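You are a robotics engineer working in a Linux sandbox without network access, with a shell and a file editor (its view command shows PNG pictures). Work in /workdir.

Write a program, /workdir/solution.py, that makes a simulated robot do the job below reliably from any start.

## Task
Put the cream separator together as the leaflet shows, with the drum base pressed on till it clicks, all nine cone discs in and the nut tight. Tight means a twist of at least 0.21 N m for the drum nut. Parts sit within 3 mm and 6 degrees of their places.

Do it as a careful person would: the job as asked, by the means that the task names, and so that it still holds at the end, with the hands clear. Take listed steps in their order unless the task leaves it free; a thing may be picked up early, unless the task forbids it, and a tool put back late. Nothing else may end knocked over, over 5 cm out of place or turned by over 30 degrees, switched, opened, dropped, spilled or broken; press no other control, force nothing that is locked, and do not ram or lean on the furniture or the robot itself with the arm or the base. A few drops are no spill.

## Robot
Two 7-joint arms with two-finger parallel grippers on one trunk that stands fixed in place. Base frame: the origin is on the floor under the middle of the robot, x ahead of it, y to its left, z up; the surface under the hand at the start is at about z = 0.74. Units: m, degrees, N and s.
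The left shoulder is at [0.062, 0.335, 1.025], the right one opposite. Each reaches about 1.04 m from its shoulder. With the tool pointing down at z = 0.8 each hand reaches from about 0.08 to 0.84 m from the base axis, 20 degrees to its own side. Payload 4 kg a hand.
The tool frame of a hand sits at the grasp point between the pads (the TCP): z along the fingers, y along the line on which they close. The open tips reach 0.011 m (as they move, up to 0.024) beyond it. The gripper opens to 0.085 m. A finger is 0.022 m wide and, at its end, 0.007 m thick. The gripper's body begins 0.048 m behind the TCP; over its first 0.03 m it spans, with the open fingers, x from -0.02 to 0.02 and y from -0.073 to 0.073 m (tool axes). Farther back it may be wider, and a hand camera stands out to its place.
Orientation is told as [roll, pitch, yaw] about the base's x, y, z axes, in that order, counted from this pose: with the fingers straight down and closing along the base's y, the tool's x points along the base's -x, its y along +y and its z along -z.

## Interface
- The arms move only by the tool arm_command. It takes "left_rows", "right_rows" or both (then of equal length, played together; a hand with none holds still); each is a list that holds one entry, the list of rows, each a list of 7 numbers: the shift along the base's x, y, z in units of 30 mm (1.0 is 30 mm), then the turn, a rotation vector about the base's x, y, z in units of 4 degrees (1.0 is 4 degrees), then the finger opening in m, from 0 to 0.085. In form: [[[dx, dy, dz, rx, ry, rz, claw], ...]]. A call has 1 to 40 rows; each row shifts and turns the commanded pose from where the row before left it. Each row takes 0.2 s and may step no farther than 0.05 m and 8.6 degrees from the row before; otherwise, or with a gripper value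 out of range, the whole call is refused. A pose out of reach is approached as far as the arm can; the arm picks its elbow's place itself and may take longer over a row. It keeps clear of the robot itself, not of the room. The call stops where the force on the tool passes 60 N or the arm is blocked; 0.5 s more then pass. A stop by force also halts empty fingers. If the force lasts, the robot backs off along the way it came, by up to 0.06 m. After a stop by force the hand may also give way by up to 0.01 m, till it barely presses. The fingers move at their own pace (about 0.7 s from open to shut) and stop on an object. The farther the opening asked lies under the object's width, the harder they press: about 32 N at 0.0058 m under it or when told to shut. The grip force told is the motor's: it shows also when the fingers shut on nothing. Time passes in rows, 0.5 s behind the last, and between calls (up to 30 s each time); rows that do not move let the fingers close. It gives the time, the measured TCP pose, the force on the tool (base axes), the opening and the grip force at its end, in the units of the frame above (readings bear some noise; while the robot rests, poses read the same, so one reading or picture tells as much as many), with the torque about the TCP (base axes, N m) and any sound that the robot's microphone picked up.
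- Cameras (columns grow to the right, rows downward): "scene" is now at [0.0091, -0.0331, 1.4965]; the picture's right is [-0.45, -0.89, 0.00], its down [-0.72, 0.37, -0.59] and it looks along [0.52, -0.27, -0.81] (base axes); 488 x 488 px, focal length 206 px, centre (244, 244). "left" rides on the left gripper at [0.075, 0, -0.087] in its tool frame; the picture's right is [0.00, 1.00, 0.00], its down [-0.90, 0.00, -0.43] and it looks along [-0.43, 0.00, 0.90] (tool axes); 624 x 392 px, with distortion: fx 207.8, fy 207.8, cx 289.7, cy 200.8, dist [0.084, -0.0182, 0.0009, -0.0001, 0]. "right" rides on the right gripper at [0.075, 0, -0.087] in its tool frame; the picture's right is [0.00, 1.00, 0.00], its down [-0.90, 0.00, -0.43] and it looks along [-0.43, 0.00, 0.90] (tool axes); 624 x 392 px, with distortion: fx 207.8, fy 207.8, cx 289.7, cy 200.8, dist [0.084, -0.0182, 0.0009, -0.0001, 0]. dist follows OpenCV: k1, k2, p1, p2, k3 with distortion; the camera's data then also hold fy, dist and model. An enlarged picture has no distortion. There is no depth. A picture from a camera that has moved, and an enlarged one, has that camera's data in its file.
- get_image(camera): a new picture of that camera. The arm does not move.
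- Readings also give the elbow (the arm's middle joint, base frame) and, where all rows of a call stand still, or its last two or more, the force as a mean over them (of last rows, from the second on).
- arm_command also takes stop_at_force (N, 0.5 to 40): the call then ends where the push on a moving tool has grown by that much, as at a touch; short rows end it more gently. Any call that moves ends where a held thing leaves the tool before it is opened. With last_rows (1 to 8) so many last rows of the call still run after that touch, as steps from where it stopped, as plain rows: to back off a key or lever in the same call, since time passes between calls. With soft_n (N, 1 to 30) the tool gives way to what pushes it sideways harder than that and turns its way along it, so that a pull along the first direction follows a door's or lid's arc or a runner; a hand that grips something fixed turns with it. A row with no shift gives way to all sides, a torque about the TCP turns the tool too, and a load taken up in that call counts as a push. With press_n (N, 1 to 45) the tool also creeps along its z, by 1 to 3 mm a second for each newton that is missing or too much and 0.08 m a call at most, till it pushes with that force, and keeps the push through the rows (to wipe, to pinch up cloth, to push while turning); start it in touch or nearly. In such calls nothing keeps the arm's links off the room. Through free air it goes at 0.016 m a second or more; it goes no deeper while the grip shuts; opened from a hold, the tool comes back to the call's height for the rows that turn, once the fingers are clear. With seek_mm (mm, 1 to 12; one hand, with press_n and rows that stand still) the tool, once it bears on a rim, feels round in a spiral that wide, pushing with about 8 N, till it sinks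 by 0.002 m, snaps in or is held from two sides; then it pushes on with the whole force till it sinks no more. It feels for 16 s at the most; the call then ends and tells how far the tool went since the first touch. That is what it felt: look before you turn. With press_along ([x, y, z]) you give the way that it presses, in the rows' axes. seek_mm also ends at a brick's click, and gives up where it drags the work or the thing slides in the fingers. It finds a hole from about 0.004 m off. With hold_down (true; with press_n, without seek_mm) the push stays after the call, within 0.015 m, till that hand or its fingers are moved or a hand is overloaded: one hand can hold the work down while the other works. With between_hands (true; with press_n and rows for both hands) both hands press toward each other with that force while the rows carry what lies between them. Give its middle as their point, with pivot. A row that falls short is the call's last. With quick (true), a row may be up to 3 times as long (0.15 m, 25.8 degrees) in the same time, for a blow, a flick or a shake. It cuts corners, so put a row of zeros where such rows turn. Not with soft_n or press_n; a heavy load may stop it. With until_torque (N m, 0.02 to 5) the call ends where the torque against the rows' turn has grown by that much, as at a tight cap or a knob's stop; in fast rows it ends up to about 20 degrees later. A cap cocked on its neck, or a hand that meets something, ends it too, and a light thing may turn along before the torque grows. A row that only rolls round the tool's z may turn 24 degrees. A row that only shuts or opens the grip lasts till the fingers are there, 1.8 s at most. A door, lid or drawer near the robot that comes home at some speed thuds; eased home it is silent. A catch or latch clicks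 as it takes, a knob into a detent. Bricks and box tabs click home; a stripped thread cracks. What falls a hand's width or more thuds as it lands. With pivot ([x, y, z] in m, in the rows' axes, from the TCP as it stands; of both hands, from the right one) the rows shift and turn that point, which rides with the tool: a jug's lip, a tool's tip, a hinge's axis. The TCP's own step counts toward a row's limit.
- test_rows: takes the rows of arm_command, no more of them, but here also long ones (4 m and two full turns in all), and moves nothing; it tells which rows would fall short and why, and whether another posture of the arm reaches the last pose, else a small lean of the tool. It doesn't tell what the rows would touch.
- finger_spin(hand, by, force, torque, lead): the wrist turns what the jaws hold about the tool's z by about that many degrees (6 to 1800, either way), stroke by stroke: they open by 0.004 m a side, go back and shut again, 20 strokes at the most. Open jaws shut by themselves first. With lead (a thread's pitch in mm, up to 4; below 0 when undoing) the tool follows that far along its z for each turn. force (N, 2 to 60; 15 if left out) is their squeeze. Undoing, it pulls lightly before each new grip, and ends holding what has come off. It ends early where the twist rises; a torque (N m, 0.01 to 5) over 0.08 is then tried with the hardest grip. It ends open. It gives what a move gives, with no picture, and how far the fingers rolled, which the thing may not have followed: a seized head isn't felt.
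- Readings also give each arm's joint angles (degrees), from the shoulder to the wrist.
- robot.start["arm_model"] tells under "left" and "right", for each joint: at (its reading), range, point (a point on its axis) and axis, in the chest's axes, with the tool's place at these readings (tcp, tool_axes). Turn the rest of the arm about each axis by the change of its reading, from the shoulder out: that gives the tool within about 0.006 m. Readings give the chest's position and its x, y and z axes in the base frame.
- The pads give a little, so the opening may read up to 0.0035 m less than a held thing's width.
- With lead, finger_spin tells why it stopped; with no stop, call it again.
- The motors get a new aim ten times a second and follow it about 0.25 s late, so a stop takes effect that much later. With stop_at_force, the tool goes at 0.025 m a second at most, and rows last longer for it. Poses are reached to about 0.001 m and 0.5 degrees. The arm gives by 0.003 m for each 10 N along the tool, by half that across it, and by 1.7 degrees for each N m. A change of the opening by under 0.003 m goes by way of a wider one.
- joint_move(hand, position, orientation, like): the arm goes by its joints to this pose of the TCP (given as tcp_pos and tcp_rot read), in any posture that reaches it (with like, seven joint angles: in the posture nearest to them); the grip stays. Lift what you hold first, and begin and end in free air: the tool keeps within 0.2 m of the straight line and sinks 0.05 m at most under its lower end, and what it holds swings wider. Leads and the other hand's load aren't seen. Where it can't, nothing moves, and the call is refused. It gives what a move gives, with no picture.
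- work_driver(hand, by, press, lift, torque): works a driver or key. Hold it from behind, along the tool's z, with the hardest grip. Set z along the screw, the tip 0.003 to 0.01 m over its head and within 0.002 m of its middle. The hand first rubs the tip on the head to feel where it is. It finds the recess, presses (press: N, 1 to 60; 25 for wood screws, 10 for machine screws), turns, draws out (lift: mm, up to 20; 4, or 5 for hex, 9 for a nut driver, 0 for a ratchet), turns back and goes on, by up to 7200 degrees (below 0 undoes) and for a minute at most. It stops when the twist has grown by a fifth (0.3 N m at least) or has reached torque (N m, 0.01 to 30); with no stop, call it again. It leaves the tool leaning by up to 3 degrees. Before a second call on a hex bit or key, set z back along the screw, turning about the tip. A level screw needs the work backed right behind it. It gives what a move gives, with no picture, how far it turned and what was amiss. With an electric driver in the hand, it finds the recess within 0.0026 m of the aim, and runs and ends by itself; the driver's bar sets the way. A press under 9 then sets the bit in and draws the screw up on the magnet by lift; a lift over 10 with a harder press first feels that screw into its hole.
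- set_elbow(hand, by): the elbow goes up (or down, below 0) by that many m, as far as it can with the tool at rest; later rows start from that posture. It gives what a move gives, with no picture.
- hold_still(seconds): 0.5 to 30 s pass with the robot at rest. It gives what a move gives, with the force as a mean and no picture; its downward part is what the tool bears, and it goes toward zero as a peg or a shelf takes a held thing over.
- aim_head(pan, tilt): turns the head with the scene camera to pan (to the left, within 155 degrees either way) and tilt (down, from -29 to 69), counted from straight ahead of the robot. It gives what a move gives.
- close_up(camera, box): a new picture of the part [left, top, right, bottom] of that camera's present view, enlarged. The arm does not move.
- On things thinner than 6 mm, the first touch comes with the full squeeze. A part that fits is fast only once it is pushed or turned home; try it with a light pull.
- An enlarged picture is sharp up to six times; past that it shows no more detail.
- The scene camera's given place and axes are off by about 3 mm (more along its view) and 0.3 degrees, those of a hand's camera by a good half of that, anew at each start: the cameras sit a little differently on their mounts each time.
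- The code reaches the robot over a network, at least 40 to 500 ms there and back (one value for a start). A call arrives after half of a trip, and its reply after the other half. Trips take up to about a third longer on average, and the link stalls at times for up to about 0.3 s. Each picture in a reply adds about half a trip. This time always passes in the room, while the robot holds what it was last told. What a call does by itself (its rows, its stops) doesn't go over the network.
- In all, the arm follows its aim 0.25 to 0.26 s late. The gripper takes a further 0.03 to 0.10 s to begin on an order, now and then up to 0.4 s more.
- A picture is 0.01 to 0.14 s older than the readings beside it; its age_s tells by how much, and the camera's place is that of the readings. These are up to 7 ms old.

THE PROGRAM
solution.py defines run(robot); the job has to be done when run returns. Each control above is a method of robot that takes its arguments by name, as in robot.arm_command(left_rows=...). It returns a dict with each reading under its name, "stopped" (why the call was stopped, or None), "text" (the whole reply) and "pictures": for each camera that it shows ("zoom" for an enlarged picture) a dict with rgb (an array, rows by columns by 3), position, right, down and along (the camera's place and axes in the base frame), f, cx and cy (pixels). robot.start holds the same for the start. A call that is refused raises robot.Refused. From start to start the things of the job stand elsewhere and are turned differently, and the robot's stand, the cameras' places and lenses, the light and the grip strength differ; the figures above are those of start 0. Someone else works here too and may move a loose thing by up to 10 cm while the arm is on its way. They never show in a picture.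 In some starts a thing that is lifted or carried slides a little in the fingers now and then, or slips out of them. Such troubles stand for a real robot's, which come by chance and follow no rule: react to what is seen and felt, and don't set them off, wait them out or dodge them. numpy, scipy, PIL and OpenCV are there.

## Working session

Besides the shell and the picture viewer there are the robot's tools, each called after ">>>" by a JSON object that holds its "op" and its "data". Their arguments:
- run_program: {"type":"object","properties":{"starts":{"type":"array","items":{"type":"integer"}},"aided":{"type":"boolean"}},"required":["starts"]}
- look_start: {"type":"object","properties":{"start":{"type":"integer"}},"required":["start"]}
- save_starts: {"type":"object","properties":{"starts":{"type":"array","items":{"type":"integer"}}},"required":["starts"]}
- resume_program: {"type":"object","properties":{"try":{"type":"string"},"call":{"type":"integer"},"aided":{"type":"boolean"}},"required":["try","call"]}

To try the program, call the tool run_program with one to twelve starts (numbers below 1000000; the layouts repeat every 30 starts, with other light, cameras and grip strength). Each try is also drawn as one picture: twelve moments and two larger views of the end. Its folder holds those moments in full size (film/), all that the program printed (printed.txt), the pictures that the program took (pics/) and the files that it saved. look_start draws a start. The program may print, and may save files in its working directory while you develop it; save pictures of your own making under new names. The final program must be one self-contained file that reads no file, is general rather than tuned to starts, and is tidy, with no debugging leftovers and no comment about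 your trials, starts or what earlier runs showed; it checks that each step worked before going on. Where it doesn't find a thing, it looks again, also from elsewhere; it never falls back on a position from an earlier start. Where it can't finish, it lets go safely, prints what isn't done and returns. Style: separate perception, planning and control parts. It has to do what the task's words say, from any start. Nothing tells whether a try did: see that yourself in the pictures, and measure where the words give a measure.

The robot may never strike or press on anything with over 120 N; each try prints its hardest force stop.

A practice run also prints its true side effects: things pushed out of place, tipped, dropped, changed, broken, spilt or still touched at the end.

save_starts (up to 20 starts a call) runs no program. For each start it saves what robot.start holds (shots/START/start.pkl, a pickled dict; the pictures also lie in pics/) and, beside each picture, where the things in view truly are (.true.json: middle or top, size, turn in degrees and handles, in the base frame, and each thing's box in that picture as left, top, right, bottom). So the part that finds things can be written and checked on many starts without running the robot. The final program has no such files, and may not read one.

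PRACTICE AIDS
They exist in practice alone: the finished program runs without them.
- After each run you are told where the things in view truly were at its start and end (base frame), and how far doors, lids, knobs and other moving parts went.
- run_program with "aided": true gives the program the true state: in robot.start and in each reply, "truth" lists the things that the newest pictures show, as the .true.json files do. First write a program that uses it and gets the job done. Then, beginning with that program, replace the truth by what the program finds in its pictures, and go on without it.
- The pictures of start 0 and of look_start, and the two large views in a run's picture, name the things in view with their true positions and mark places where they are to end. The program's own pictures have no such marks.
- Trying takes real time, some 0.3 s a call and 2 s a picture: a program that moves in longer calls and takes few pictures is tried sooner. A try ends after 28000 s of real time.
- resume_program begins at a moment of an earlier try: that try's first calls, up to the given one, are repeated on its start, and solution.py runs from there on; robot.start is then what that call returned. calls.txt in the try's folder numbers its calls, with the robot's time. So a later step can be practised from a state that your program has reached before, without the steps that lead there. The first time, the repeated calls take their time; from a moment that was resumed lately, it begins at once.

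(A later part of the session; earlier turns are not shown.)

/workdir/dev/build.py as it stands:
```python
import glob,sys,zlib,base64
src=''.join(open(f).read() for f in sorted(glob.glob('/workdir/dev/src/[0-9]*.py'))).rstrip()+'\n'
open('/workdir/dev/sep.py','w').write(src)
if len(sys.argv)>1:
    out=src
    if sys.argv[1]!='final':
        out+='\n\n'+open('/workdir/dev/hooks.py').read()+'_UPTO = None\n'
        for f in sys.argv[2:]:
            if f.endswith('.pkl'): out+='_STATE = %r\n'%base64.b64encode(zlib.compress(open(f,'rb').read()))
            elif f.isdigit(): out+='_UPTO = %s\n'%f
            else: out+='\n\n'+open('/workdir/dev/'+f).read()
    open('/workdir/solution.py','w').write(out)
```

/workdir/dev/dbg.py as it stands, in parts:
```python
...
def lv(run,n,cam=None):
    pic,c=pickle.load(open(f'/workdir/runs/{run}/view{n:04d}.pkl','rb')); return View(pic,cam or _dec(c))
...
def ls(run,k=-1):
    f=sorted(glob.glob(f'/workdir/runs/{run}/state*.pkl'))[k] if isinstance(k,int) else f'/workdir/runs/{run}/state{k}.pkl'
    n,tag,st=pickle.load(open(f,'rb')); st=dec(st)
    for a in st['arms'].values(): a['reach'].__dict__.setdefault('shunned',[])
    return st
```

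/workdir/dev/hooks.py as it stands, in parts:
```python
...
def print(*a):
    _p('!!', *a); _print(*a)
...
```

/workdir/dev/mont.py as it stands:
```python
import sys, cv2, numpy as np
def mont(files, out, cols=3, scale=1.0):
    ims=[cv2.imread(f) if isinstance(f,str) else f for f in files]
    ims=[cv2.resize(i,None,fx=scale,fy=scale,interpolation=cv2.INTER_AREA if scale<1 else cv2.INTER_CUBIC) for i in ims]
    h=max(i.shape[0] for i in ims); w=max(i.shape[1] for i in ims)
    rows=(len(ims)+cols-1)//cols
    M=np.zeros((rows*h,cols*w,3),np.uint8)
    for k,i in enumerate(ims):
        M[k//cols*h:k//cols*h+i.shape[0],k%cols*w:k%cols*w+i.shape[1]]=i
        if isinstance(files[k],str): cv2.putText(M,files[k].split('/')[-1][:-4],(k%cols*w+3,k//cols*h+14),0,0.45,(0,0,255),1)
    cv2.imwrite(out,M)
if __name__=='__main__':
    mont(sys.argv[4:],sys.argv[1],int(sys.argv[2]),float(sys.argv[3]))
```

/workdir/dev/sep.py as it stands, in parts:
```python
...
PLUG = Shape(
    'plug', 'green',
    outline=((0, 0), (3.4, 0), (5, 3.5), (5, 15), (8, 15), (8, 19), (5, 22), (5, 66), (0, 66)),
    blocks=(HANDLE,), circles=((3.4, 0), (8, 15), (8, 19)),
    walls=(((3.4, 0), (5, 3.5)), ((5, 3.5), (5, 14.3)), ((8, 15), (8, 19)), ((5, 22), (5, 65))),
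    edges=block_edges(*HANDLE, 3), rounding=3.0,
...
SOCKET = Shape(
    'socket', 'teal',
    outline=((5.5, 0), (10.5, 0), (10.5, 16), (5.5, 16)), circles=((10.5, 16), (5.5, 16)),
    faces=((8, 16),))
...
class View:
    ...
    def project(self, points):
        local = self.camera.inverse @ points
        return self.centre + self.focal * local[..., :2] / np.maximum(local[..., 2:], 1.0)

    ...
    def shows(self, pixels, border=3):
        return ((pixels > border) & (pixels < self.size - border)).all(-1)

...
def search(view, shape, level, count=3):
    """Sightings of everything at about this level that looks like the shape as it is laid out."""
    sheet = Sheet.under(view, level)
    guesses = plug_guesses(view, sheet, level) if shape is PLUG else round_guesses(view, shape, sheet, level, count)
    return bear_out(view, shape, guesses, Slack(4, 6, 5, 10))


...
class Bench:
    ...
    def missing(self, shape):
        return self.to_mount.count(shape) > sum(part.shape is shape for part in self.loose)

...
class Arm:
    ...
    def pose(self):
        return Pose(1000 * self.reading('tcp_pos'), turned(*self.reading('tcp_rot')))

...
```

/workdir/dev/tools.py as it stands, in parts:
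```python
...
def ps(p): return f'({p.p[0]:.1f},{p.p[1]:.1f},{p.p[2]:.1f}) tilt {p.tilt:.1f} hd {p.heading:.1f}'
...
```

View /workdir/runs/020_start8/film.png

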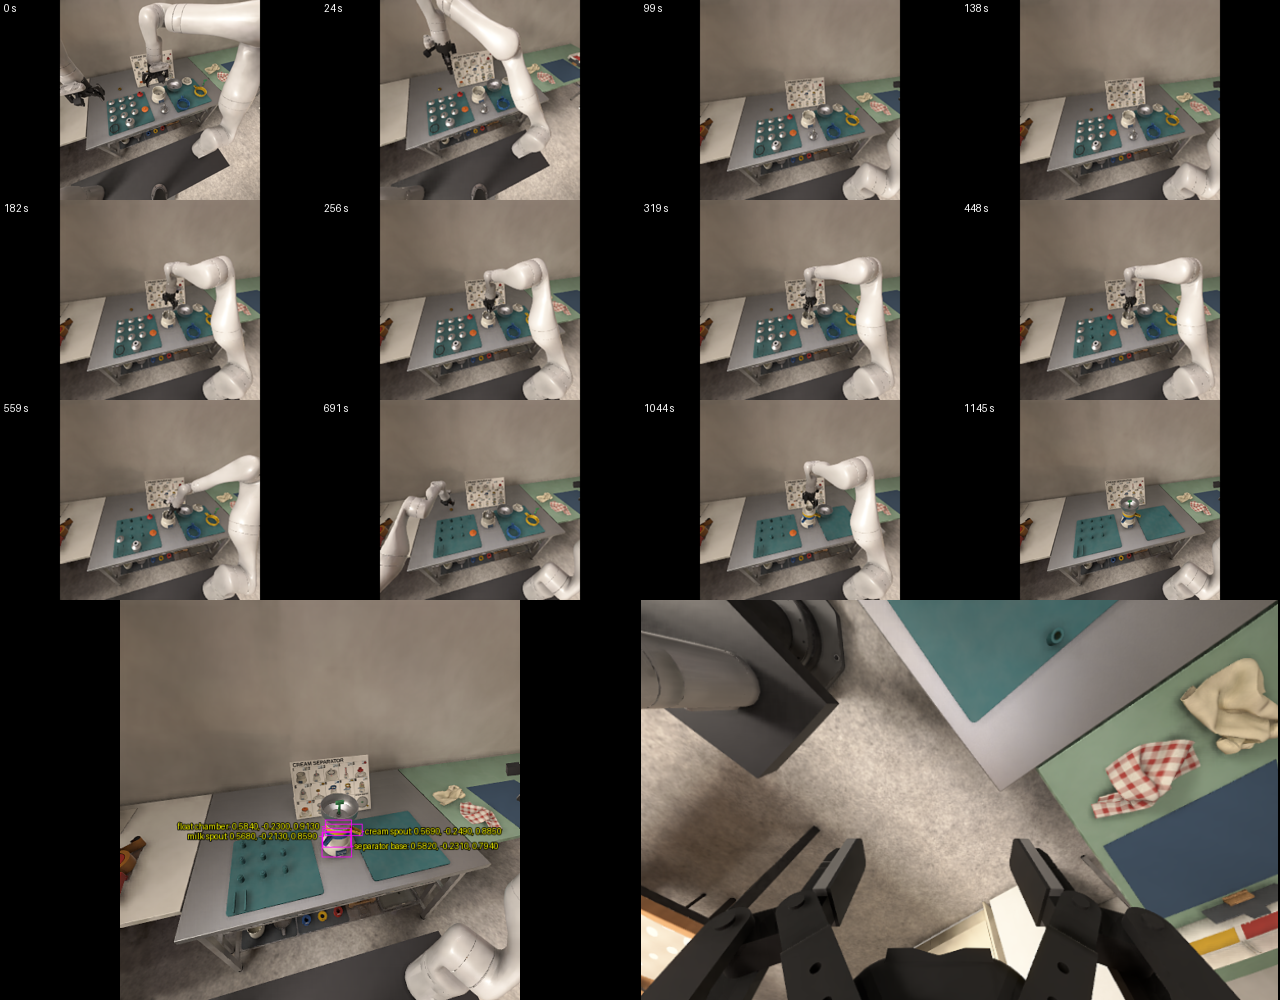

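```bash
cd /workdir/runs; grep -n -E '!!|## placed' 020_start8/log.txt | cut -c1-150; grep -B4 -A3 '!!.*reach' 020_start8/log.txt | cut -c1-330; echo; sed -n '/checkpoint.*plug/,$p' 020_start9/log.txt | cut -c1-200
```

```text
57:!! Setback: the right arm did not get there: out of reach.
75:!! Setback: the right arm did not get there: out of reach.
93:!! Setback: the right arm did not get there: out of reach.
112:## placed drum base (0.0,0.5,61.6 t0.0 h-0.0) right
130:## placed sealing ring (0.0,-0.1,66.8 t0.0 h0.0) right
151:## placed cone disc (0.4,0.8,74.4 t0.0 h0.0) right
170:## placed cone disc (-0.6,0.8,78.1 t0.0 h-0.0) right
189:## placed cone disc (0.5,-0.0,82.3 t0.0 h-0.0) right
208:## placed cone disc (0.0,0.5,86.4 t0.0 h-0.0) right
227:## placed cone disc (-0.1,0.1,90.3 t0.0 h0.0) right
246:## placed cone disc (-0.0,0.7,94.2 t0.0 h0.0) right
265:## placed cone disc (0.8,0.5,98.2 t0.0 h-0.0) right
283:## placed cone disc (0.1,0.4,102.2 t0.0 h0.0) right
302:## placed cone disc (-0.4,0.4,105.8 t0.0 h0.0) right
321:## placed top disc (0.0,0.5,110.2 t0.0 h-0.0) right
339:## placed drum hood (0.2,1.6,70.1 t0.0 h0.0) right
386:## placed drum nut (-0.3,0.6,142.9 t0.0 h-0.0) right
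405:## placed milk spout (-0.3,-0.1,103.1 t0.0 h-50.4) right
424:## placed cream spout (-0.5,-0.6,129.1 t0.0 h50.2) right
442:## placed float chamber (-0.7,-0.6,155.4 t0.0 h-0.0) right
461:## placed float (-0.7,-1.1,165.4 t0.0 h0.0) right
480:## placed bowl (-0.8,-0.6,182.1 t0.0 h0.0) right
498:## placed plug (-1.0,-0.8,191.4 t0.0 h-0.5) right
500:!! The separator is put together.
42 167s nt>insert>lower>feel>command  r [ 585.2 -229.3  890.9] [   0    0 -133] F [ 0.2 -0.4  1. ] w15.8 q [-10  81   8  61  30] {'stop_at_force': 4.0} stopped in row 10 (right hand): TOUCH; 
43 170s ert>press_home>press>command  r [ 584.9 -229.4  890. ] [   0    0 -133] F [-5.6  0.6 11.1] w15.8 q [-10  81   8  61  30] {'press_n': 12.0, 'press_along': [0, 0, -1]} heard: snap
44 172s e>let_go>set_fingers>command  r [ 584.9 -229.4  890. ] [   0    0 -133] F [ 0.4 -0.5 -0.8] w25.0 q [-10  81   8  61  30]  
45 174s t>release>rise>glide>command  r [ 585.3 -228.8  934.4] [   0    0 -133] F [0.4 0.4 0.1] w25.0 q [-11  77   7  67  31]  
!! Setback: the right arm did not get there: out of reach.
46 175s et_clear>set_fingers>command  r [ 585.3 -228.9  934.3] [   0    0 -133] F [0.  0.  0.3] w29.1 q [-11  77   7  67  31]  
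47 176s get_clear>rise>glide>command  r [ 585.3 -228.8  942. ] [   0    0 -133] F [0.7 0.6 0.8] w29.1 q [-11  76   7  68  31]  
== checkpoint 47 drum base
--
57 198s nt>insert>lower>feel>command  r [ 583.7 -230.9  891.2] [  0   0 122] F [-0.8 -0.5  0.5] w16.0 q [ 14  82 -10  61 -61] {'stop_at_force': 4.0} stopped in row 10 (right hand): TOUCH; 
58 200s ert>press_home>press>command  r [ 583.6 -230.9  890.1] [  0   0 122] F [-2.6 -1.4 10.1] w16.0 q [ 13  82 -10  61 -61] {'press_n': 12.0, 'press_along': [0, 0, -1]} heard: snap
59 202s e>let_go>set_fingers>command  r [ 583.6 -230.9  890.2] [  0   0 122] F [-0.2 -0.4 -0.4] w25.2 q [ 14  82 -10  61 -61]  
60 204s t>release>rise>glide>command  r [ 582.7 -231.   934.1] [  0   0 122] F [-0.2  0.5 -0.2] w25.2 q [ 14  78  -9  67 -62]  
!! Setback: the right arm did not get there: out of reach.
61 206s et_clear>set_fingers>command  r [ 582.7 -231.   934. ] [  0   0 122] F [-0.5 -0.3  0.2] w29.4 q [ 14  78  -9  67 -62]  
62 207s get_clear>rise>glide>command  r [ 583.5 -230.9  941.1] [  0   0 122] F [0.1 0.5 0.4] w29.4 q [ 14  78  -9  68 -62]  
== checkpoint 62 drum base
--
72 228s nt>insert>lower>feel>command  r [ 583.8 -230.2  890.9] [   0   -1 -133] F [ 0.3 -0.8  0.1] w16.0 q [-10  80   8  62  30] {'stop_at_force': 4.0} stopped in row 10 (right hand): TOUCH; 
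73 230s ert>press_home>press>command  r [ 583.7 -230.2  889.9] [   0   -1 -133] F [-3.4 -0.6 10.3] w16.0 q [-10  80   8  62  30] {'press_n': 12.0, 'press_along': [0, 0, -1]} heard: snap
74 232s e>let_go>set_fingers>command  r [ 583.7 -230.2  889.9] [   0   -1 -133] F [-0.5  0.7 -0.8] w25.0 q [-10  80   8  62  30]  
75 235s t>release>rise>glide>command  r [ 584.7 -230.8  934.8] [   0   -1 -133] F [ 0.2  0.2 -0.2] w25.0 q [-11  76   7  68  30]  
!! Setback: the right arm did not get there: out of reach.
76 236s et_clear>set_fingers>command  r [ 584.7 -230.8  934.6] [   0   -1 -133] F [ 0.7  0.4 -0.4] w29.2 q [-11  76   7  68  30]  
77 237s get_clear>rise>glide>command  r [ 583.4 -230.5  941.6] [   0   -1 -133] F [ 0.9 -0.6 -0.8] w29.2 q [-11  76   7  69  30]  
== checkpoint 77 drum base

== checkpoint 338 plug
339 918s ine_up>travel>travel>command  r [ 565.3 -427.   909.7] [-14   0 -46] F [ 0.4 -0.2 -0.2] w70.3 q [-18  74  22  77 127]  
   fit measure [340] plug (547.4,-441.1,750.4 t11.8 h46.0) step [-2.2  1.7  1.6  3.4  0.2  1.1] m0.59 s0.61
341 920s tch>take>grasp>glide>command  r [ 563.2 -429.4  898.1] [-12   2 -44] F [ 0.2 -0.8 -0.1] w28.8 q [-19  74  21  75 130]  
342 923s etch>take>grasp>feel>command  r [ 564.5 -429.5  843.7] [-12   2 -44] F [0.2 0.7 0.3] w28.8 q [-19  78  22  68 128] {'stop_at_force': 5.0} 
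343 924s ke>grasp>set_fingers>command  r [ 564.6 -429.6  843.6] [-12   2 -44] F [ 0.   0.4 -0.7] w2.4 q [-19  78  22  68 128]  
344 926s ke>grasp>set_fingers>command  r [ 564.6 -429.7  843.7] [-12   2 -44] F [-0.2  0.2  0.1] w28.4 q [-19  78  22  68 128]  
!! Setback: the fingers missed the plug.
345 927s et_clear>set_fingers>command  r [ 564.6 -429.7  843.7] [-12   2 -44] F [ 0.1 -0.2 -0.4] w32.0 q [-19  78  22  68 128]  
346 928s get_clear>rise>glide>command  r [ 563.5 -429.8  881.2] [-12   2 -44] F [ 0.7 -0.5  0.3] w32.0 q [-20  76  21  73 129]  
== checkpoint 346 plug
347 937s ine_up>travel>travel>command  r [ 562.4 -429.7  912.8] [ 11  -2 137] F [0.  0.9 0.5] w70.3 q [ 25  75  -8  74 -27]  
348 938s ine_up>travel>travel>command  r [ 564.2 -430.   912.9] [ 12  -2 136] F [ 0.2 -0.3 -0.1] w70.3 q [ 26  74  -8  75 -28]  
   fit measure [349] plug (547.5,-442.0,747.8 t9.8 h45.7) step [ 0.1 -1.  -2.7  0.6 -2.1 -0.1] m0.37 s0.60
!! Setback: the plug is not where it was.
350 940s et_clear>set_fingers>command  r [ 564.1 -430.   912.8] [ 12  -2 136] F [0.8 0.2 0.5] w74.6 q [ 26  74  -8  75 -28]  
== checkpoint 350 plug
351 943s to_see>travel>travel>command  r [ 563.9 -446.3 1021.6] [  0   0 135] F [-0.6 -0.1 -0.2] w85.3 q [ 24  72 -12  80 -22]  
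353 948s to_see>travel>travel>command  r [ 631.6 -340.6  902.6] [  0   0 135] F [ 0.2 -0.3  0.2] w85.3 q [ 23  71 -17  69 -32]  
355 952s to_see>travel>travel>command  r [ 504.1 -341.   902.3] [ 0  0 45] F [ 0.8 -0.1  0.4] w85.3 q [  49  101  -29   60 -106]  
356 954s ee>travel>travel>raise_elbow set_elbow r [ 504.1 -341.   901.8] [ 0  0 45] F [ 0.2 -0.9  0.1] w85.3 q [  28  100  -16   55 -118] {'by': 0.022311204351024343} 
   fit make_out [354, 357] plug (565.6,-460.9,745.7 t0.9 h49.6) step [-0.7 -0.3 -2.4  0.6 -1.3  4.1] m0.12 s0.78
   fit make_out [354, 357] plug (565.7,-460.7,746.0 t0.7 h49.7) step [ 0.1  0.2  0.3  0.4 -0.6  0.1] m0.13 s0.79
358 963s to_see>travel>travel>command  r [ 354.7 -439.4  960. ] [   0    0 -112] F [ 0.2  0.4 -0.5] w85.3 q [  0 116   0  57  89]  
359 966s to_see>travel>travel>command  r [ 339.4 -450.1  960.6] [  0   0 -90] F [ 1.  -0.9  0.3] w85.3 q [  0 118   0  57 114]  
361 971s to_see>travel>travel>command  r [ 624.2 -232.5  960.1] [  0   0 -15] F [-0.5  0.2  0.5] w85.3 q [-21  64  14  77 146]  
363 980s rvey>use>park>travel>command  r [ 289.6 -659.9 1150.3] [   0    0 -130] F [ 0.7  0.7 -1.1] w85.3 q [ 10  74  -2  94 108]  
364 985s survey>travel>travel>command  l [ 451.8  260.4 1158.7] [  0   0 131] F [-0.4  0.5 -0.1] w84.8 q [-12  72   2  96  36]  
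366 989s rvey>use>park>travel>command  l [ 289.4  660.5 1149.9] [  0   0 130] F [ 0.7  1.  -0.8] w84.8 q [ 16  74  -4  94 109]  
367 996s survey>travel>travel>command  r [ 482.9   -7.7 1158.9] [  0   0 -49] F [ 0.5  0.3 -0.1] w85.3 q [-30  38  18 109  85]  
369 1000s survey>travel>travel>command  r [ 480.5 -298.7 1158.3] [  0   0 -49] F [ 0.2 -0.1 -0.1] w85.3 q [-29  68   8  97 120]  
371 1003s survey>travel>travel>command  r [ 482.2 -619.5 1161.1] [  0   0 -49] F [ 0.   0.1 -0.3] w85.3 q [-20  45  11 105 160]  
373 1010s to_see>travel>travel>command  r [ 417.1 -467.1  902.3] [  0   0 -90] F [ 0.5 -0.4 -0.5] w85.3 q [-17 110   8  49 103]  
375 1016s to_see>travel>travel>command  r [ 447.7 -521.3  902.8] [  0   0 150] F [-0.2  0.9  0.1] w85.3 q [ 12 102  -7  53   3]  
   fit make_out [374, 376] plug (534.8,-428.1,746.8 t11.7 h44.9) step [-3.4  1.5 -1.6  3.6  3.3 -0.8] m0.18 s0.81
   fit make_out [374, 376] plug (534.9,-428.0,746.5 t11.6 h46.3) step [ 0.1  0.  -0.3  0.5 -0.2  1.4] m0.16 s0.80
377 1020s to_see>travel>travel>command  r [ 606.3 -333.5  851.2] [  0   0 150] F [ 0.1 -0.7  0.1] w85.3 q [ 10  81  -8  57 -23]  
379 1026s to_see>travel>travel>command  r [ 509.9 -345.6  851.7] [ 0  0 45] F [0.2 0.2 0.3] w85.3 q [  38  103  -28   51 -106]  
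380 1027s ee>travel>travel>raise_elbow set_elbow r [ 510.1 -345.6  851.8] [ 0  0 45] F [-0.7 -0.3  0.4] w85.3 q [  23  102  -17   48 -117] {'by': 0.01776622740094672} 
   fit make_out [378, 381] plug (532.2,-424.9,756.9 t92.8 h133.3) step [-0.6 -0.8 -1.3  0.1 -1.  -1.2] m0.84 s0.91
   fit make_out [378, 381] plug (532.2,-424.9,756.9 t92.8 h132.8) step [-0.  0. -0.  0. -0. -0.] m0.83 s0.91
382 1034s ine_up>travel>travel>command  r [ 589.5 -480.2  843.1] [  0 -32 136] F [ 0.2 -0.6  0.6] w70.4 q [ -4  33  -9 107 -24]  
   fit measure [383] plug (531.6,-424.0,756.6 t93.2 h135.0) step [-0.6  0.9 -0.5  0.3  0.4  0.1] m0.95 s0.81
384 1035s tch>take>grasp>glide>command  r [ 588.6 -479.9  828.2] [  0 -33 136] F [-0.2 -0.7 -0.5] w43.0 q [ -4  33  -9 107 -23]  
385 1038s etch>take>grasp>feel>command  r [ 589.8 -480.   777.2] [  0 -33 136] F [ 0.3 -0.8  0.6] w43.0 q [ -4  34  -8 102 -22] {'stop_at_force': 5.0} 
386 1039s ch>take>grasp>settle>command  r [ 590.1 -480.6  778.5] [  0 -33 136] F [0.5 0.4 0. ] w43.0 q [ -4  33  -9 103 -22]  
387 1040s ch>take>grasp>settle>command  r [ 588.9 -480.2  777.8] [  0 -33 136] F [-0.4  0.1 -0.2] w43.0 q [ -4  34  -9 102 -22]  
388 1042s etch>take>grasp>feel>command  r [ 588.9 -479.9  772.2] [  0 -33 136] F [0.3 0.  0.5] w43.0 q [ -4  34  -9 102 -22] {'stop_at_force': 2.5} stopped in row 7 (right hand): TOUCH; 
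389 1043s ke>grasp>set_fingers>command  r [ 589.6 -479.2  773.4] [  0 -33 136] F [1.1 0.2 2. ] w34.2 q [ -4  34  -9 102 -22]  
390 1053s >stage>travel>travel>command  r [ 540.4  -76.1 1094.5] [  0  55 178] F [ 0.  -0.2 -0.2] w34.2 q [ 10 111  69  41 -99]  
391 1055s >stage>travel>travel>command  r [ 539.5  -76.3 1093.7] [  0  60 177] F [ 0.5  0.8 -0.2] w34.2 q [  11  115   81   42 -113]  
   fit measure_load [392] plug (560.9,-77.2,1014.3 t0.5 h-2.7) step [ 1.5  1.  -0.3  0.4 -0.3 -0.1] m0.89 s0.66
   fit follow_stack [392] bowl (560.1,-78.4,922.1 t0.0 h177.4) step [-0.   0.1  0.1  0.  -0.  -0. ] m0.76 s0.60
393 1056s t>insert>stage>glide>command  r [ 538.5  -77.  1095. ] [  1  60 178] F [ 0.1 -0.6 -0.9] w34.2 q [  11  115   80   42 -112]  
394 1059s nt>insert>lower>feel>command  r [ 538.9  -77.1 1030.1] [  1  60 178] F [0.1 0.3 0.3] w34.2 q [  11  121   94   41 -131] {'stop_at_force': 4.0} 
395 1062s nt>insert>lower>feel>command  r [ 539.1  -76.7 1010.6] [  1  60 178] F [0.  0.4 0.9] w34.2 q [  11  122   98   41 -137] {'stop_at_force': 4.0} stopped in row 10 (right hand): TOUCH; 
   fit measure_load [396] plug (560.2,-78.2,931.6 t0.2 h-2.8) step [-0.2  0.   0.4  0.  -0.2 -0.1] m0.95 s0.66
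397 1063s e>let_go>set_fingers>command  r [ 539.1  -76.8 1010.6] [  1  60 178] F [ 0.5 -1.2 -0.1] w42.6 q [  11  122   98   41 -137]  
398 1065s t>release>rise>glide>command  r [ 538.7  -76.2 1055.7] [  1  60 178] F [-0.2  0.5  0.1] w42.6 q [  10  118   88   41 -123]  
399 1066s on_stack>set_fingers>command  r [ 538.7  -76.2 1055.5] [  1  60 178] F [-0.6 -0.4  0.6] w85.3 q [  10  118   88   41 -123]  
   fit locate_on_stack [400] plug (560.1,-78.5,931.0 t0.1 h177.2) step [ 0.  -0.1 -1.   0.1  0.1 -0.2] m0.91 s0.68
## placed plug (-0.5,-1.8,191.0 t0.0 h-0.2) right
401 1074s persist>park>travel>command  r [ 289.9 -660.2 1150.4] [   0    0 -130] F [-0.3  0.3 -0.6] w85.3 q [ 81  75  39 107  68]  
402 1076s sist>park>travel>raise_elbow set_elbow r [ 289.8 -660.2 1150.5] [   0    0 -130] F [ 0.1 -0.7 -0.6] w85.3 q [126  75  14  95  94] {'by': 0.07096278529968299} 
!! The separator is put together.
```

```bash
cd /workdir/runs; for r in 020_start9 019_start6 019_start7 017_start5; do echo $r; grep -A4 -m1 'press_home\|heard: snap' $r/log.txt | cut -c1-200; done; sed -n 36,46p 020_start8/calls.txt | cut -c1-300; cd ../dev; cat > t7.py <<'E'
from dbg import *
np.set_printoptions(precision=0,suppress=True,linewidth=200)
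for r in sorted(glob.glob('/workdir/runs/0*')):
    r=r.split('/')[-1]
    try: st=ls(r,0)
    except Exception as e: continue
    b=st['bench']
    print(r,[(p.pose.p,round(p.pose.tilt)) for p in b.loose if p.shape is PLUG],[p.pose.p for p in b.fixtures if p.shape is SOCKET], len(b.loose), [s.name for s in set(b.to_mount) if b.missing(s)])
E
python3 t7.py; ls /workdir/shots | head -40; ls /workdir/v | head -50
```

```text
020_start9
38 149s nt>insert>lower>feel>command  l [560.7 -79.3 890.5] [ 0  0 42] F [ 1.5 -1.5 -3.4] w15.7 q [-32  48  26  80  86] {'stop_at_force': 4.0} heard: snap stopped in row 11 (left hand): TOUCH; 
39 150s e>let_go>set_fingers>command  l [559.7 -78.9 891.7] [ 0  0 42] F [ 1.2 -0.1 -0.2] w25.0 q [-32  49  26  80  86]  
40 152s t>release>rise>glide>command  l [560.4 -79.2 942.6] [ 0  0 42] F [-1.1 -0.3  0.8] w25.0 q [-32  42  26  87  88]  
41 154s on_stack>set_fingers>command  l [560.4 -79.1 942.2] [ 0  0 42] F [-1.3 -0.2  0.1] w85.1 q [-32  42  26  87  88]  
   fit locate_on_stack [42] drum base (560.8,-79.0,801.4 t0.0 h177.3) step [ 0.2  0.2  0.2  0.   0.  -0. ] m0.96 s0.91
019_start6
41 167s ert>press_home>press>command  r [ 600.1 -125.8  890. ] [   0   -1 -133] F [-2.5 -1.1 10.8] w15.5 q [-10  69   8  67  20] {'press_n': 12.0, 'press_along': [0, 0, -1]} heard: snap
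42 170s e>let_go>set_fingers>command  r [ 600.1 -125.8  890. ] [   0   -1 -133] F [ 0.2 -0.6 -0.2] w23.8 q [-10  69   8  67  20]  
43 172s t>release>rise>glide>command  r [ 600.4 -126.7  935.1] [   0   -1 -133] F [-0.6 -0.6  0.2] w24.4 q [-11  65   8  74  21]  
44 173s on_stack>set_fingers>command  r [ 600.3 -126.8  934.7] [   0   -1 -133] F [ 0.1  0.3 -0.6] w85.3 q [-11  65   8  74  21]  
   fit locate_on_stack [45] drum base (598.7,-126.0,801.2 t0.1 h-178.6) step [-0.2 -0.  -0.   0.   0.1  0. ] m0.96 s0.92
019_start7
43 159s nt>insert>lower>feel>command  r [ 502.6 -224.6  890. ] [   0    0 -136] F [ 1.1  0.6 -3.6] w16.1 q [-28  98  18  55  14] {'stop_at_force': 4.0} heard: snap stopped in row 11 (right hand): TOUC
44 160s e>let_go>set_fingers>command  r [ 502.4 -225.7  891.3] [   0    0 -136] F [0.7 0.2 0. ] w25.7 q [-28  98  18  55  14]  
45 162s t>release>rise>glide>command  r [ 502.2 -225.4  940.3] [   0    0 -136] F [-0.3  0.4  0.8] w25.7 q [-30  93  16  62  17]  
46 163s on_stack>set_fingers>command  r [ 502.1 -225.4  940.1] [   0    0 -136] F [-0.1  0.   0.5] w85.3 q [-30  93  16  62  17]  
   fit locate_on_stack [47] drum base (503.0,-223.7,801.0 t0.1 h179.2) step [-0.1 -0.1 -0.2 -0.1 -0.   0. ] m0.96 s0.92
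017_start5
44 159s nt>insert>lower>feel>command  r [ 521.1 -231.7  889.2] [   0    0 -137] F [-0.2 -1.4 -4.8] w15.7 q [-13  94   8  54  24] {'stop_at_force': 4.0} heard: snap stopped in row 11 (right hand): TOUC
45 160s e>let_go>set_fingers>command  r [ 521.5 -230.7  890. ] [   0    0 -137] F [-0.4 -0.6  0.3] w25.1 q [-13  94   8  55  24]  
46 162s t>release>rise>glide>command  r [ 522.  -230.8  940.4] [   0    0 -137] F [-0.1 -0.1 -0.7] w25.1 q [-13  90   7  63  25]  
47 164s on_stack>set_fingers>command  r [ 522.  -230.8  940.2] [   0    0 -137] F [-0.5 -0.4  0.3] w85.2 q [-13  90   7  63  25]  
   fit locate_on_stack [48] drum base (521.5,-231.3,801.2 t0.1 h178.0) step [ 0.   0.2 -0.   0.1 -0.   0. ] m0.96 s0.92
36 153.9 s arm_command
37 155.3 s arm_command
38 159.9 s arm_command
39 160.2 s close_up
40 161.6 s arm_command
41 164.4 s arm_command
42 167.2 s arm_command
43 169.5 s arm_command
44 171.5 s arm_command
45 173.7 s arm_command
46 175.2 s arm_command
008_start0 [(array([ 491., -669.,  744.]), 94)] [array([ 508., -734.,  741.])] 20 []
009_start0 [(array([ 490., -621.,  747.]), 4)] [array([ 508., -734.,  741.])] 20 []
011_start0 [(array([ 491., -670.,  754.]), 94)] [array([ 508., -734.,  740.])] 20 []
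011_start4 [(array([ 564., -740.,  747.]), 95)] [array([ 556., -694.,  740.])] 20 []
012_start4 [(array([ 564., -740.,  747.]), 95)] [array([ 556., -694.,  740.])] 7 []
014_start1 [(array([ 456., -558.,  760.]), 101)] [array([ 510., -564.,  739.])] 20 []
015_start1 [(array([ 456., -558.,  760.]), 101)] [array([ 510., -564.,  739.])] 20 []
015_start2 [(array([ 554., -791.,  755.]), 92)] [array([ 419., -747.,  741.])] 20 []
016_start1 [(array([ 456., -558.,  760.]), 101)] [array([ 510., -564.,  739.])] 1 []
017_start5 [(array([ 701., -480.,  744.]), 1)] [array([ 514., -663.,  740.])] 20 []
017_start6 [(array([ 586., -478.,  759.]), 94)] [array([ 596., -593.,  739.])] 20 []
018_start5 [(array([ 701., -480.,  744.]), 1)] [array([ 514., -663.,  740.])] 19 []
019_start6 [(array([ 586., -478.,  760.]), 94)] [array([ 596., -593.,  740.])] 20 []
019_start7 [(array([ 573., -690.,  759.]), 94)] [array([ 529., -672.,  740.])] 19 ['drum nut']
020_start8 [(array([ 578., -728.,  741.]), 1)] [array([ 562., -663.,  740.])] 20 []
020_start9 [(array([ 550., -443.,  749.]), 14)] [array([ 551., -542.,  739.])] 20 []
0
1
10
11
12
13
14
15
16
17
18
19
2
3
4
5
6
7
8
9
a.png
b.png
ba1.pkl
ba2.pkl
c.png
g1.pkl
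g2.pkl
o1.txt
o2.txt
p
src_0455
```

```bash
cd /workdir/dev; sed -n '/checkpoint.*plug/,$p' ../runs/020_start8/log.txt | cut -c1-170 | head -12; cat tools.py; cat > t8.py <<'E'
from dbg import *
ims=[]
for r,n in (('020_start8',None),('020_start9',None)):
    st=ls(r,0); b=st['bench']; plug=[p for p in b.loose if p.shape is PLUG][0]
    for f in sorted(glob.glob(f'/workdir/runs/{r}/view*.pkl'))[:4]:
        v=lv(r,int(f[-8:-4])); px=v.project(plug.middle)
        if v.shows(px):
            x,y=px.astype(int); im=cv2.copyMakeBorder(np.ascontiguousarray(v.raw['rgb'][...,::-1]),100,100,100,100,0)[y+30:y+170,x+30:x+170]
            ims.append(cv2.resize(im,(350,350),interpolation=cv2.INTER_CUBIC))
            for s in search(v,PLUG,744): print(r,v.n,round(s[0],2),ps(s[1].pose))
cv2.imwrite('/workdir/v/a.png',np.hstack(ims))
E
python3 t8.py
```

```text
== checkpoint 395 plug
396 1108s ine_up>travel>travel>command  r [ 580.  -727.8  905.3] [ 1  0 78] F [0.  0.5 1.2] w70.0 q [ 24  43 -20  84 -56]  
   fit measure [397] plug (579.4,-728.1,739.7 t0.1 h170.1) step [ 1.1 -0.1 -0.9 -0.5 -0.4  1.7] m0.91 s0.46
398 1110s tch>take>grasp>glide>command  r [ 579.8 -727.7  889.8] [ 0  0 80] F [0.  0.3 0.8] w28.3 q [ 24  46 -20  80 -54]  
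399 1114s etch>take>grasp>feel>command  r [ 579.5 -728.4  834.5] [ 0  0 80] F [0.1 0.7 0.3] w28.3 q [ 23  51 -20  73 -52] {'stop_at_force': 5.0} 
400 1115s ke>grasp>set_fingers>command  r [ 579.5 -728.5  834.9] [ 0  0 80] F [ 0.3 -0.5  0.5] w10.0 q [ 23  51 -20  73 -52]  
401 1124s >stage>travel>travel>command  r [ 584.2 -229.7 1109.4] [ 0  0 91] F [0.5 0.6 0.9] w10.0 q [ 22  52 -12  98 -92]  
   fit measure_load [402] plug (584.2,-228.8,1012.5 t0.2 h-178.4) step [-0.   0.7 -2.  -0.1  0.   0.2] m0.92 s0.52
   fit follow_stack [402] bowl (583.8,-229.7,921.9 t0.0 h-178.3) step [-0.4 -0.  -0.1 -0.   0.  -0. ] m0.97 s0.90
403 1125s t>insert>stage>glide>command  r [ 583.8 -231.2 1111.9] [ 0  0 91] F [ 0.2 -0.5  0. ] w10.0 q [ 22  52 -12  98 -92]  
404 1128s nt>insert>lower>feel>command  r [ 583.9 -230.6 1049.5] [ 0  0 91] F [-0.8  1.2 -0.2] w10.0 q [ 24  64 -13  87 -90] {'stop_at_force': 4.0} 
405 1132s nt>insert>lower>feel>command  r [ 584.  -230.5 1026.7] [ 0  0 91] F [-0.1 -0.2  0.7] w10.0 q [ 24  67 -13  83 -90] {'stop_at_force': 4.0} stopped in row 11 (rig
import sys,pickle,time,os,glob,json
sys.path.insert(0,'/workdir/dev')
os.system('python3 /workdir/dev/build.py')
from sep import *
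from mont import mont
np.set_printoptions(precision=2,suppress=True,linewidth=170)
def overlay(view,things,s=2,crop=None,others=(),gamma=0.8,col=(0,0,255)):
    im=cv2.resize(view.rgb[...,::-1],None,fx=s,fy=s,interpolation=cv2.INTER_CUBIC); im=(255*(np.clip(im,0,255)/255.)**gamma).astype(np.uint8); A=[]
    for t in things:
        if not (t.shape.circles or t.shape.edges): continue
        P,_=t.shape.contour(t.pose.inverse@view.camera.p); P=t.pose@P
        for u in view.project(P[view.sees(P,[t,*others])]):
            cv2.circle(im,(int(u[0]*s*8-4),int(u[1]*s*8-4)),int(3+2.5*s),col,-1,cv2.LINE_AA,3); A.append(u*s)
    if crop and A:
        A=np.array(A); c=(A.min(0)+A.max(0))/2; h=max(np.ptp(A,axis=0))*0.58
        M=np.array([[crop/2/h,0,crop/2-c[0]*crop/2/h],[0,crop/2/h,crop/2-c[1]*crop/2/h]]); im=cv2.warpAffine(im,M,(crop,crop),flags=cv2.INTER_AREA)
    return im
def ps(p): return f'({p.p[0]:.1f},{p.p[1]:.1f},{p.p[2]:.1f}) tilt {p.tilt:.1f} hd {p.heading:.1f}'
def refine(groups,make,x,free,rngs=(5,4,3,2.5,2,1.5,1.2,1,1),others=None,prior=0.3):
    """groups: list of (views,pose); make(x)->Shape"""
    x=np.array(x,float); poses=[g[1] for g in groups]; n=len(free); x0=x.copy()
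    for rng in rngs:
        s0=make(x); ss=[]
        for i in free:
            y=x.copy(); y[i]+=1e-4; s=make(y); s.__dict__['ball']=s0.ball; ss.append(s)
        J=[];r=[];W=[]
        for gi,(V,_) in enumerate(groups):
            pose=poses[gi]
            for v in V:
                eye=pose.inverse@v.camera.p; P,D=s0.contour(eye); Pw=pose@P; vis=v.sees(Pw,[Thing(s0,pose)]); px=v.project(Pw[vis]); t=unit(v.project(Pw[vis]+0.01*D[vis]@pose.R.T)-px); nr=t[:,::-1]*(1,-1)
                j=np.zeros((vis.sum(),n+6*len(groups)))
                for k,s in enumerate(ss):
                    Q=s.contour(eye)[0]
                    if len(Q)==len(P): j[:,k]=((v.project(pose@Q[vis])-px)*nr).sum(1)/1e-4
                for k in range(6): j[:,n+6*gi+k]=((v.project(pose.stepped(np.eye(6)[k]*1e-3)@P[vis])-px)*nr).sum(1)/1e-3
                o,e=edges_across(v,px,t,3*rng); w=e*np.exp(-.5*(o/rng)**2); b=w.argmax(1); i=np.arange(len(b))
                J.append(j); r.append(o[i,b]); W.append(w[i,b])
        J,r,W=map(np.concatenate,(J,r,W)); pr=np.r_[np.full(n,prior),np.full(6*len(groups),0.05)]
        d=np.linalg.solve(J.T@(J*W[:,None])+np.diag(pr),J.T@(r*W)+pr*np.r_[(x0-x)[free],np.zeros(6*len(groups))])
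        x[free]+=d[:n]; poses=[p.stepped(d[n+6*i:n+6*i+6]) for i,p in enumerate(poses)]
    return x,poses,np.mean(W>0.2)
def circ(shape,circles=None):
    from dataclasses import replace
    c=np.array(circles or shape.circles,float)
    return (lambda x: replace(shape,circles=tuple(map(tuple,x.reshape(-1,2))))),c.ravel(),[i for i in range(c.size) if i!=1]
def truth(st): return json.load(open(f'/workdir/shots/{st}/pics/000_scene.true.json'))['things']
def load7(st):
    L=pickle.load(open(f'/workdir/runs/007_start{st}/log.pkl','rb')); C={h:Camera(p) for h,p in L[5]['start']['pictures'].items()}
    return [View(z,C[z['hand']]) for z in L[:5]]Traceback (most recent call last):
  File "/workdir/dev/t8.py", line 8, in <module>
    x,y=px.astype(int); im=cv2.copyMakeBorder(np.ascontiguousarray(v.raw['rgb'][...,::-1]),100,100,100,100,0)[y+30:y+170,x+30:x+170]
                                                                   ^^^^^
AttributeError: 'View' object has no attribute 'raw'
```

View /workdir/v/a.png

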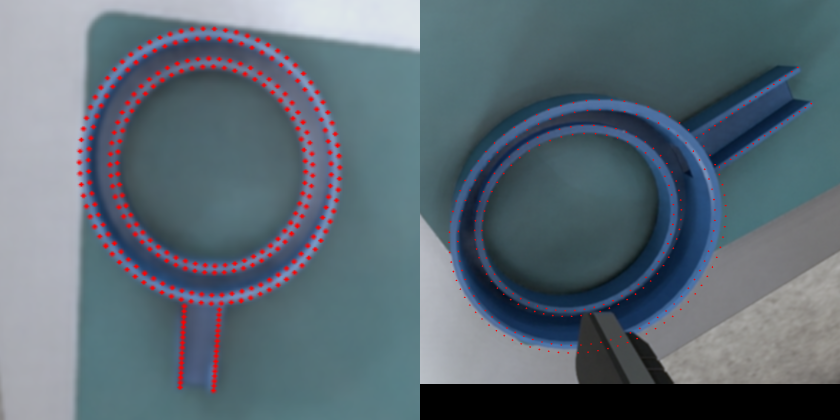

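```bash
cd /workdir/dev; sed -i "s/np.ascontiguousarray(v.raw\['rgb'\]\[...,::-1\])/np.ascontiguousarray(v.rgb[...,::-1].astype(np.uint8))/" t8.py; python3 t8.py
```

```text
Traceback (most recent call last):
  File "/workdir/dev/t8.py", line 10, in <module>
    for s in search(v,PLUG,744): print(r,v.n,round(s[0],2),ps(s[1].pose))
                                         ^^^
AttributeError: 'View' object has no attribute 'n'
```

View /workdir/v/a.png

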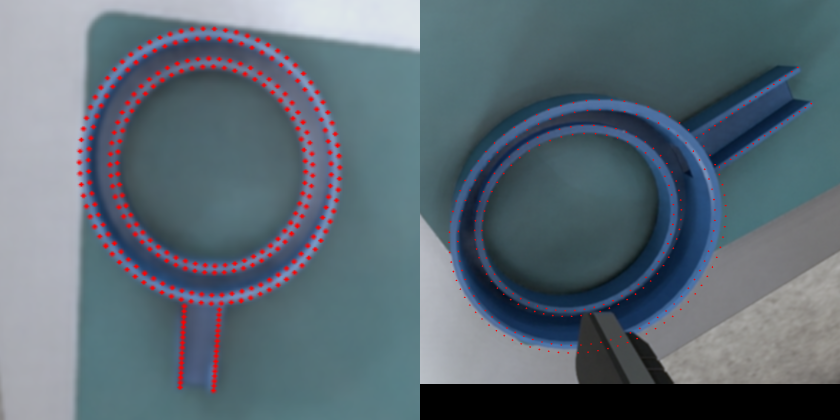

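```bash
cd /workdir/dev; sed -i "s/print(r,v.n,/print(r,f[-8:-4],/" t8.py; python3 t8.py && echo OK
```

```text
020_start8 0010 0.88 (578.0,-727.1,744.0) tilt 0.3 hd -9.2
020_start8 0010 0.61 (577.4,-724.9,746.8) tilt 9.7 hd 87.3
020_start8 0010 0.88 (578.3,-728.0,740.6) tilt 0.7 hd 168.4
020_start9 0009 0.75 (535.3,-424.4,746.6) tilt 88.1 hd -66.2
020_start9 0009 0.83 (549.6,-442.8,745.2) tilt 13.8 hd 44.4
OK
```

View /workdir/v/a.png

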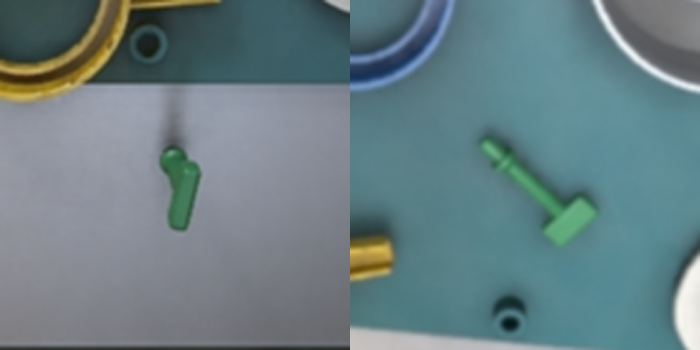

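```bash
cd /workdir/runs; grep -H -B2 -E 'left the tool' */log.txt | cut -c1-260 | grep -v '   fit'; grep -h finger_spin 020_start8/log.txt | cut -c1-600
```

```text
015_start2/log.txt-79 223s ount>fetch>take>feel>command  r [348.2 -17.7 783.7] [  0   0 -75] F [ 0.6 -0.4  0.2] w72.5 q [-132  109  -48   47  104] {'stop_at_force': 5.0} 
015_start2/log.txt-80 225s tch>take>set_fingers>command  r [348.6 -16.8 784.3] [  0   0 -75] F [-0.4 -0.5  3. ] w56.5 q [-132  109  -48   48  104]  
015_start2/log.txt:81 227s >stage>travel>travel>command  r [350.2 -14.  811.5] [  0   1 -75] F [-0.2 -1.4  0.4] w50.4 q [-129  107  -45   51  102]  stopped in row 4 (right hand): the held thing left the tool; the commanded pose is now the measured one
--
016_start1/log.txt-496 1279s ount>fetch>take>feel>command  r [ 480.8 -504.1  772.6] [   0  -33 -179] F [1.  0.4 1. ] w42.7 q [14 68 -1 83 21] {'stop_at_force': 2.5} stopped in row 7 (right hand): TOUCH; 
016_start1/log.txt-497 1280s tch>take>set_fingers>command  r [ 481.  -504.4  773.5] [   0  -33 -179] F [-0.7 -0.5  2.8] w34.0 q [14 68 -1 83 21]  
016_start1/log.txt:498 1285s >stage>travel>travel>command  r [ 483.2 -457.4 1092. ] [   0    0 -180] F [-0.3  1.3 -0.1] w25.8 q [11 77 -4 86 21]  heard: thud stopped in row 20 (right hand): the held thing left the tool; the commanded pose is now the measured o
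--
019_start7/log.txt-183 427s ount>fetch>take>feel>command  r [449.9 175.7 775.4] [   0    0 -154] F [-0.1  0.4 -0.5] w72.1 q [-17  59  17  62 -36] {'stop_at_force': 5.0} 
019_start7/log.txt-184 429s tch>take>set_fingers>command  r [449.3 175.7 775.7] [   0    0 -154] F [-1.3  0.1  0.2] w57.8 q [-17  59  17  62 -36]  
019_start7/log.txt:185 435s >stage>travel>travel>command  r [ 499.  -195.7  928.9] [   0    0 -151] F [ 0.  -0.2 -0.1] w50.0 q [-22  94  12  60   1]  stopped in row 29 (right hand): the held thing left the tool; the commanded pose is now the measured one
308 822s mount>insert>screw_down>spin finger_spin r [ 583.4 -230.4  913.3] [-1  0 -3] F [-0.3  1.2  0.5] w45.2 q [  44   80  -29   70 -172] {'by': 1200, 'torque': 0.33, 'lead': np.float64(1.5)} fingers rolled: 950.0 strokes: 6
311 884s mount>insert>screw_down>spin finger_spin r [ 583.8 -230.6  910.9] [ 0  0 -3] F [ 0.2  0.6 -0.1] w45.2 q [  45   80  -30   70 -170] {'by': 1200, 'torque': 0.33, 'lead': np.float64(1.5)} fingers rolled: 720.0 strokes: 5
314 939s mount>insert>screw_down>spin finger_spin r [ 583.7 -230.8  909.8] [ 1  0 86] F [-1.1  0.3 -0.7] w46.0 q [ 23  79 -15  66 -93] {'by': 1200, 'torque': 0.33, 'lead': np.float64(1.5)} fingers rolled: 501.0 strokes: 5 stopped: the twist at the wrist rose to the torque asked for
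```

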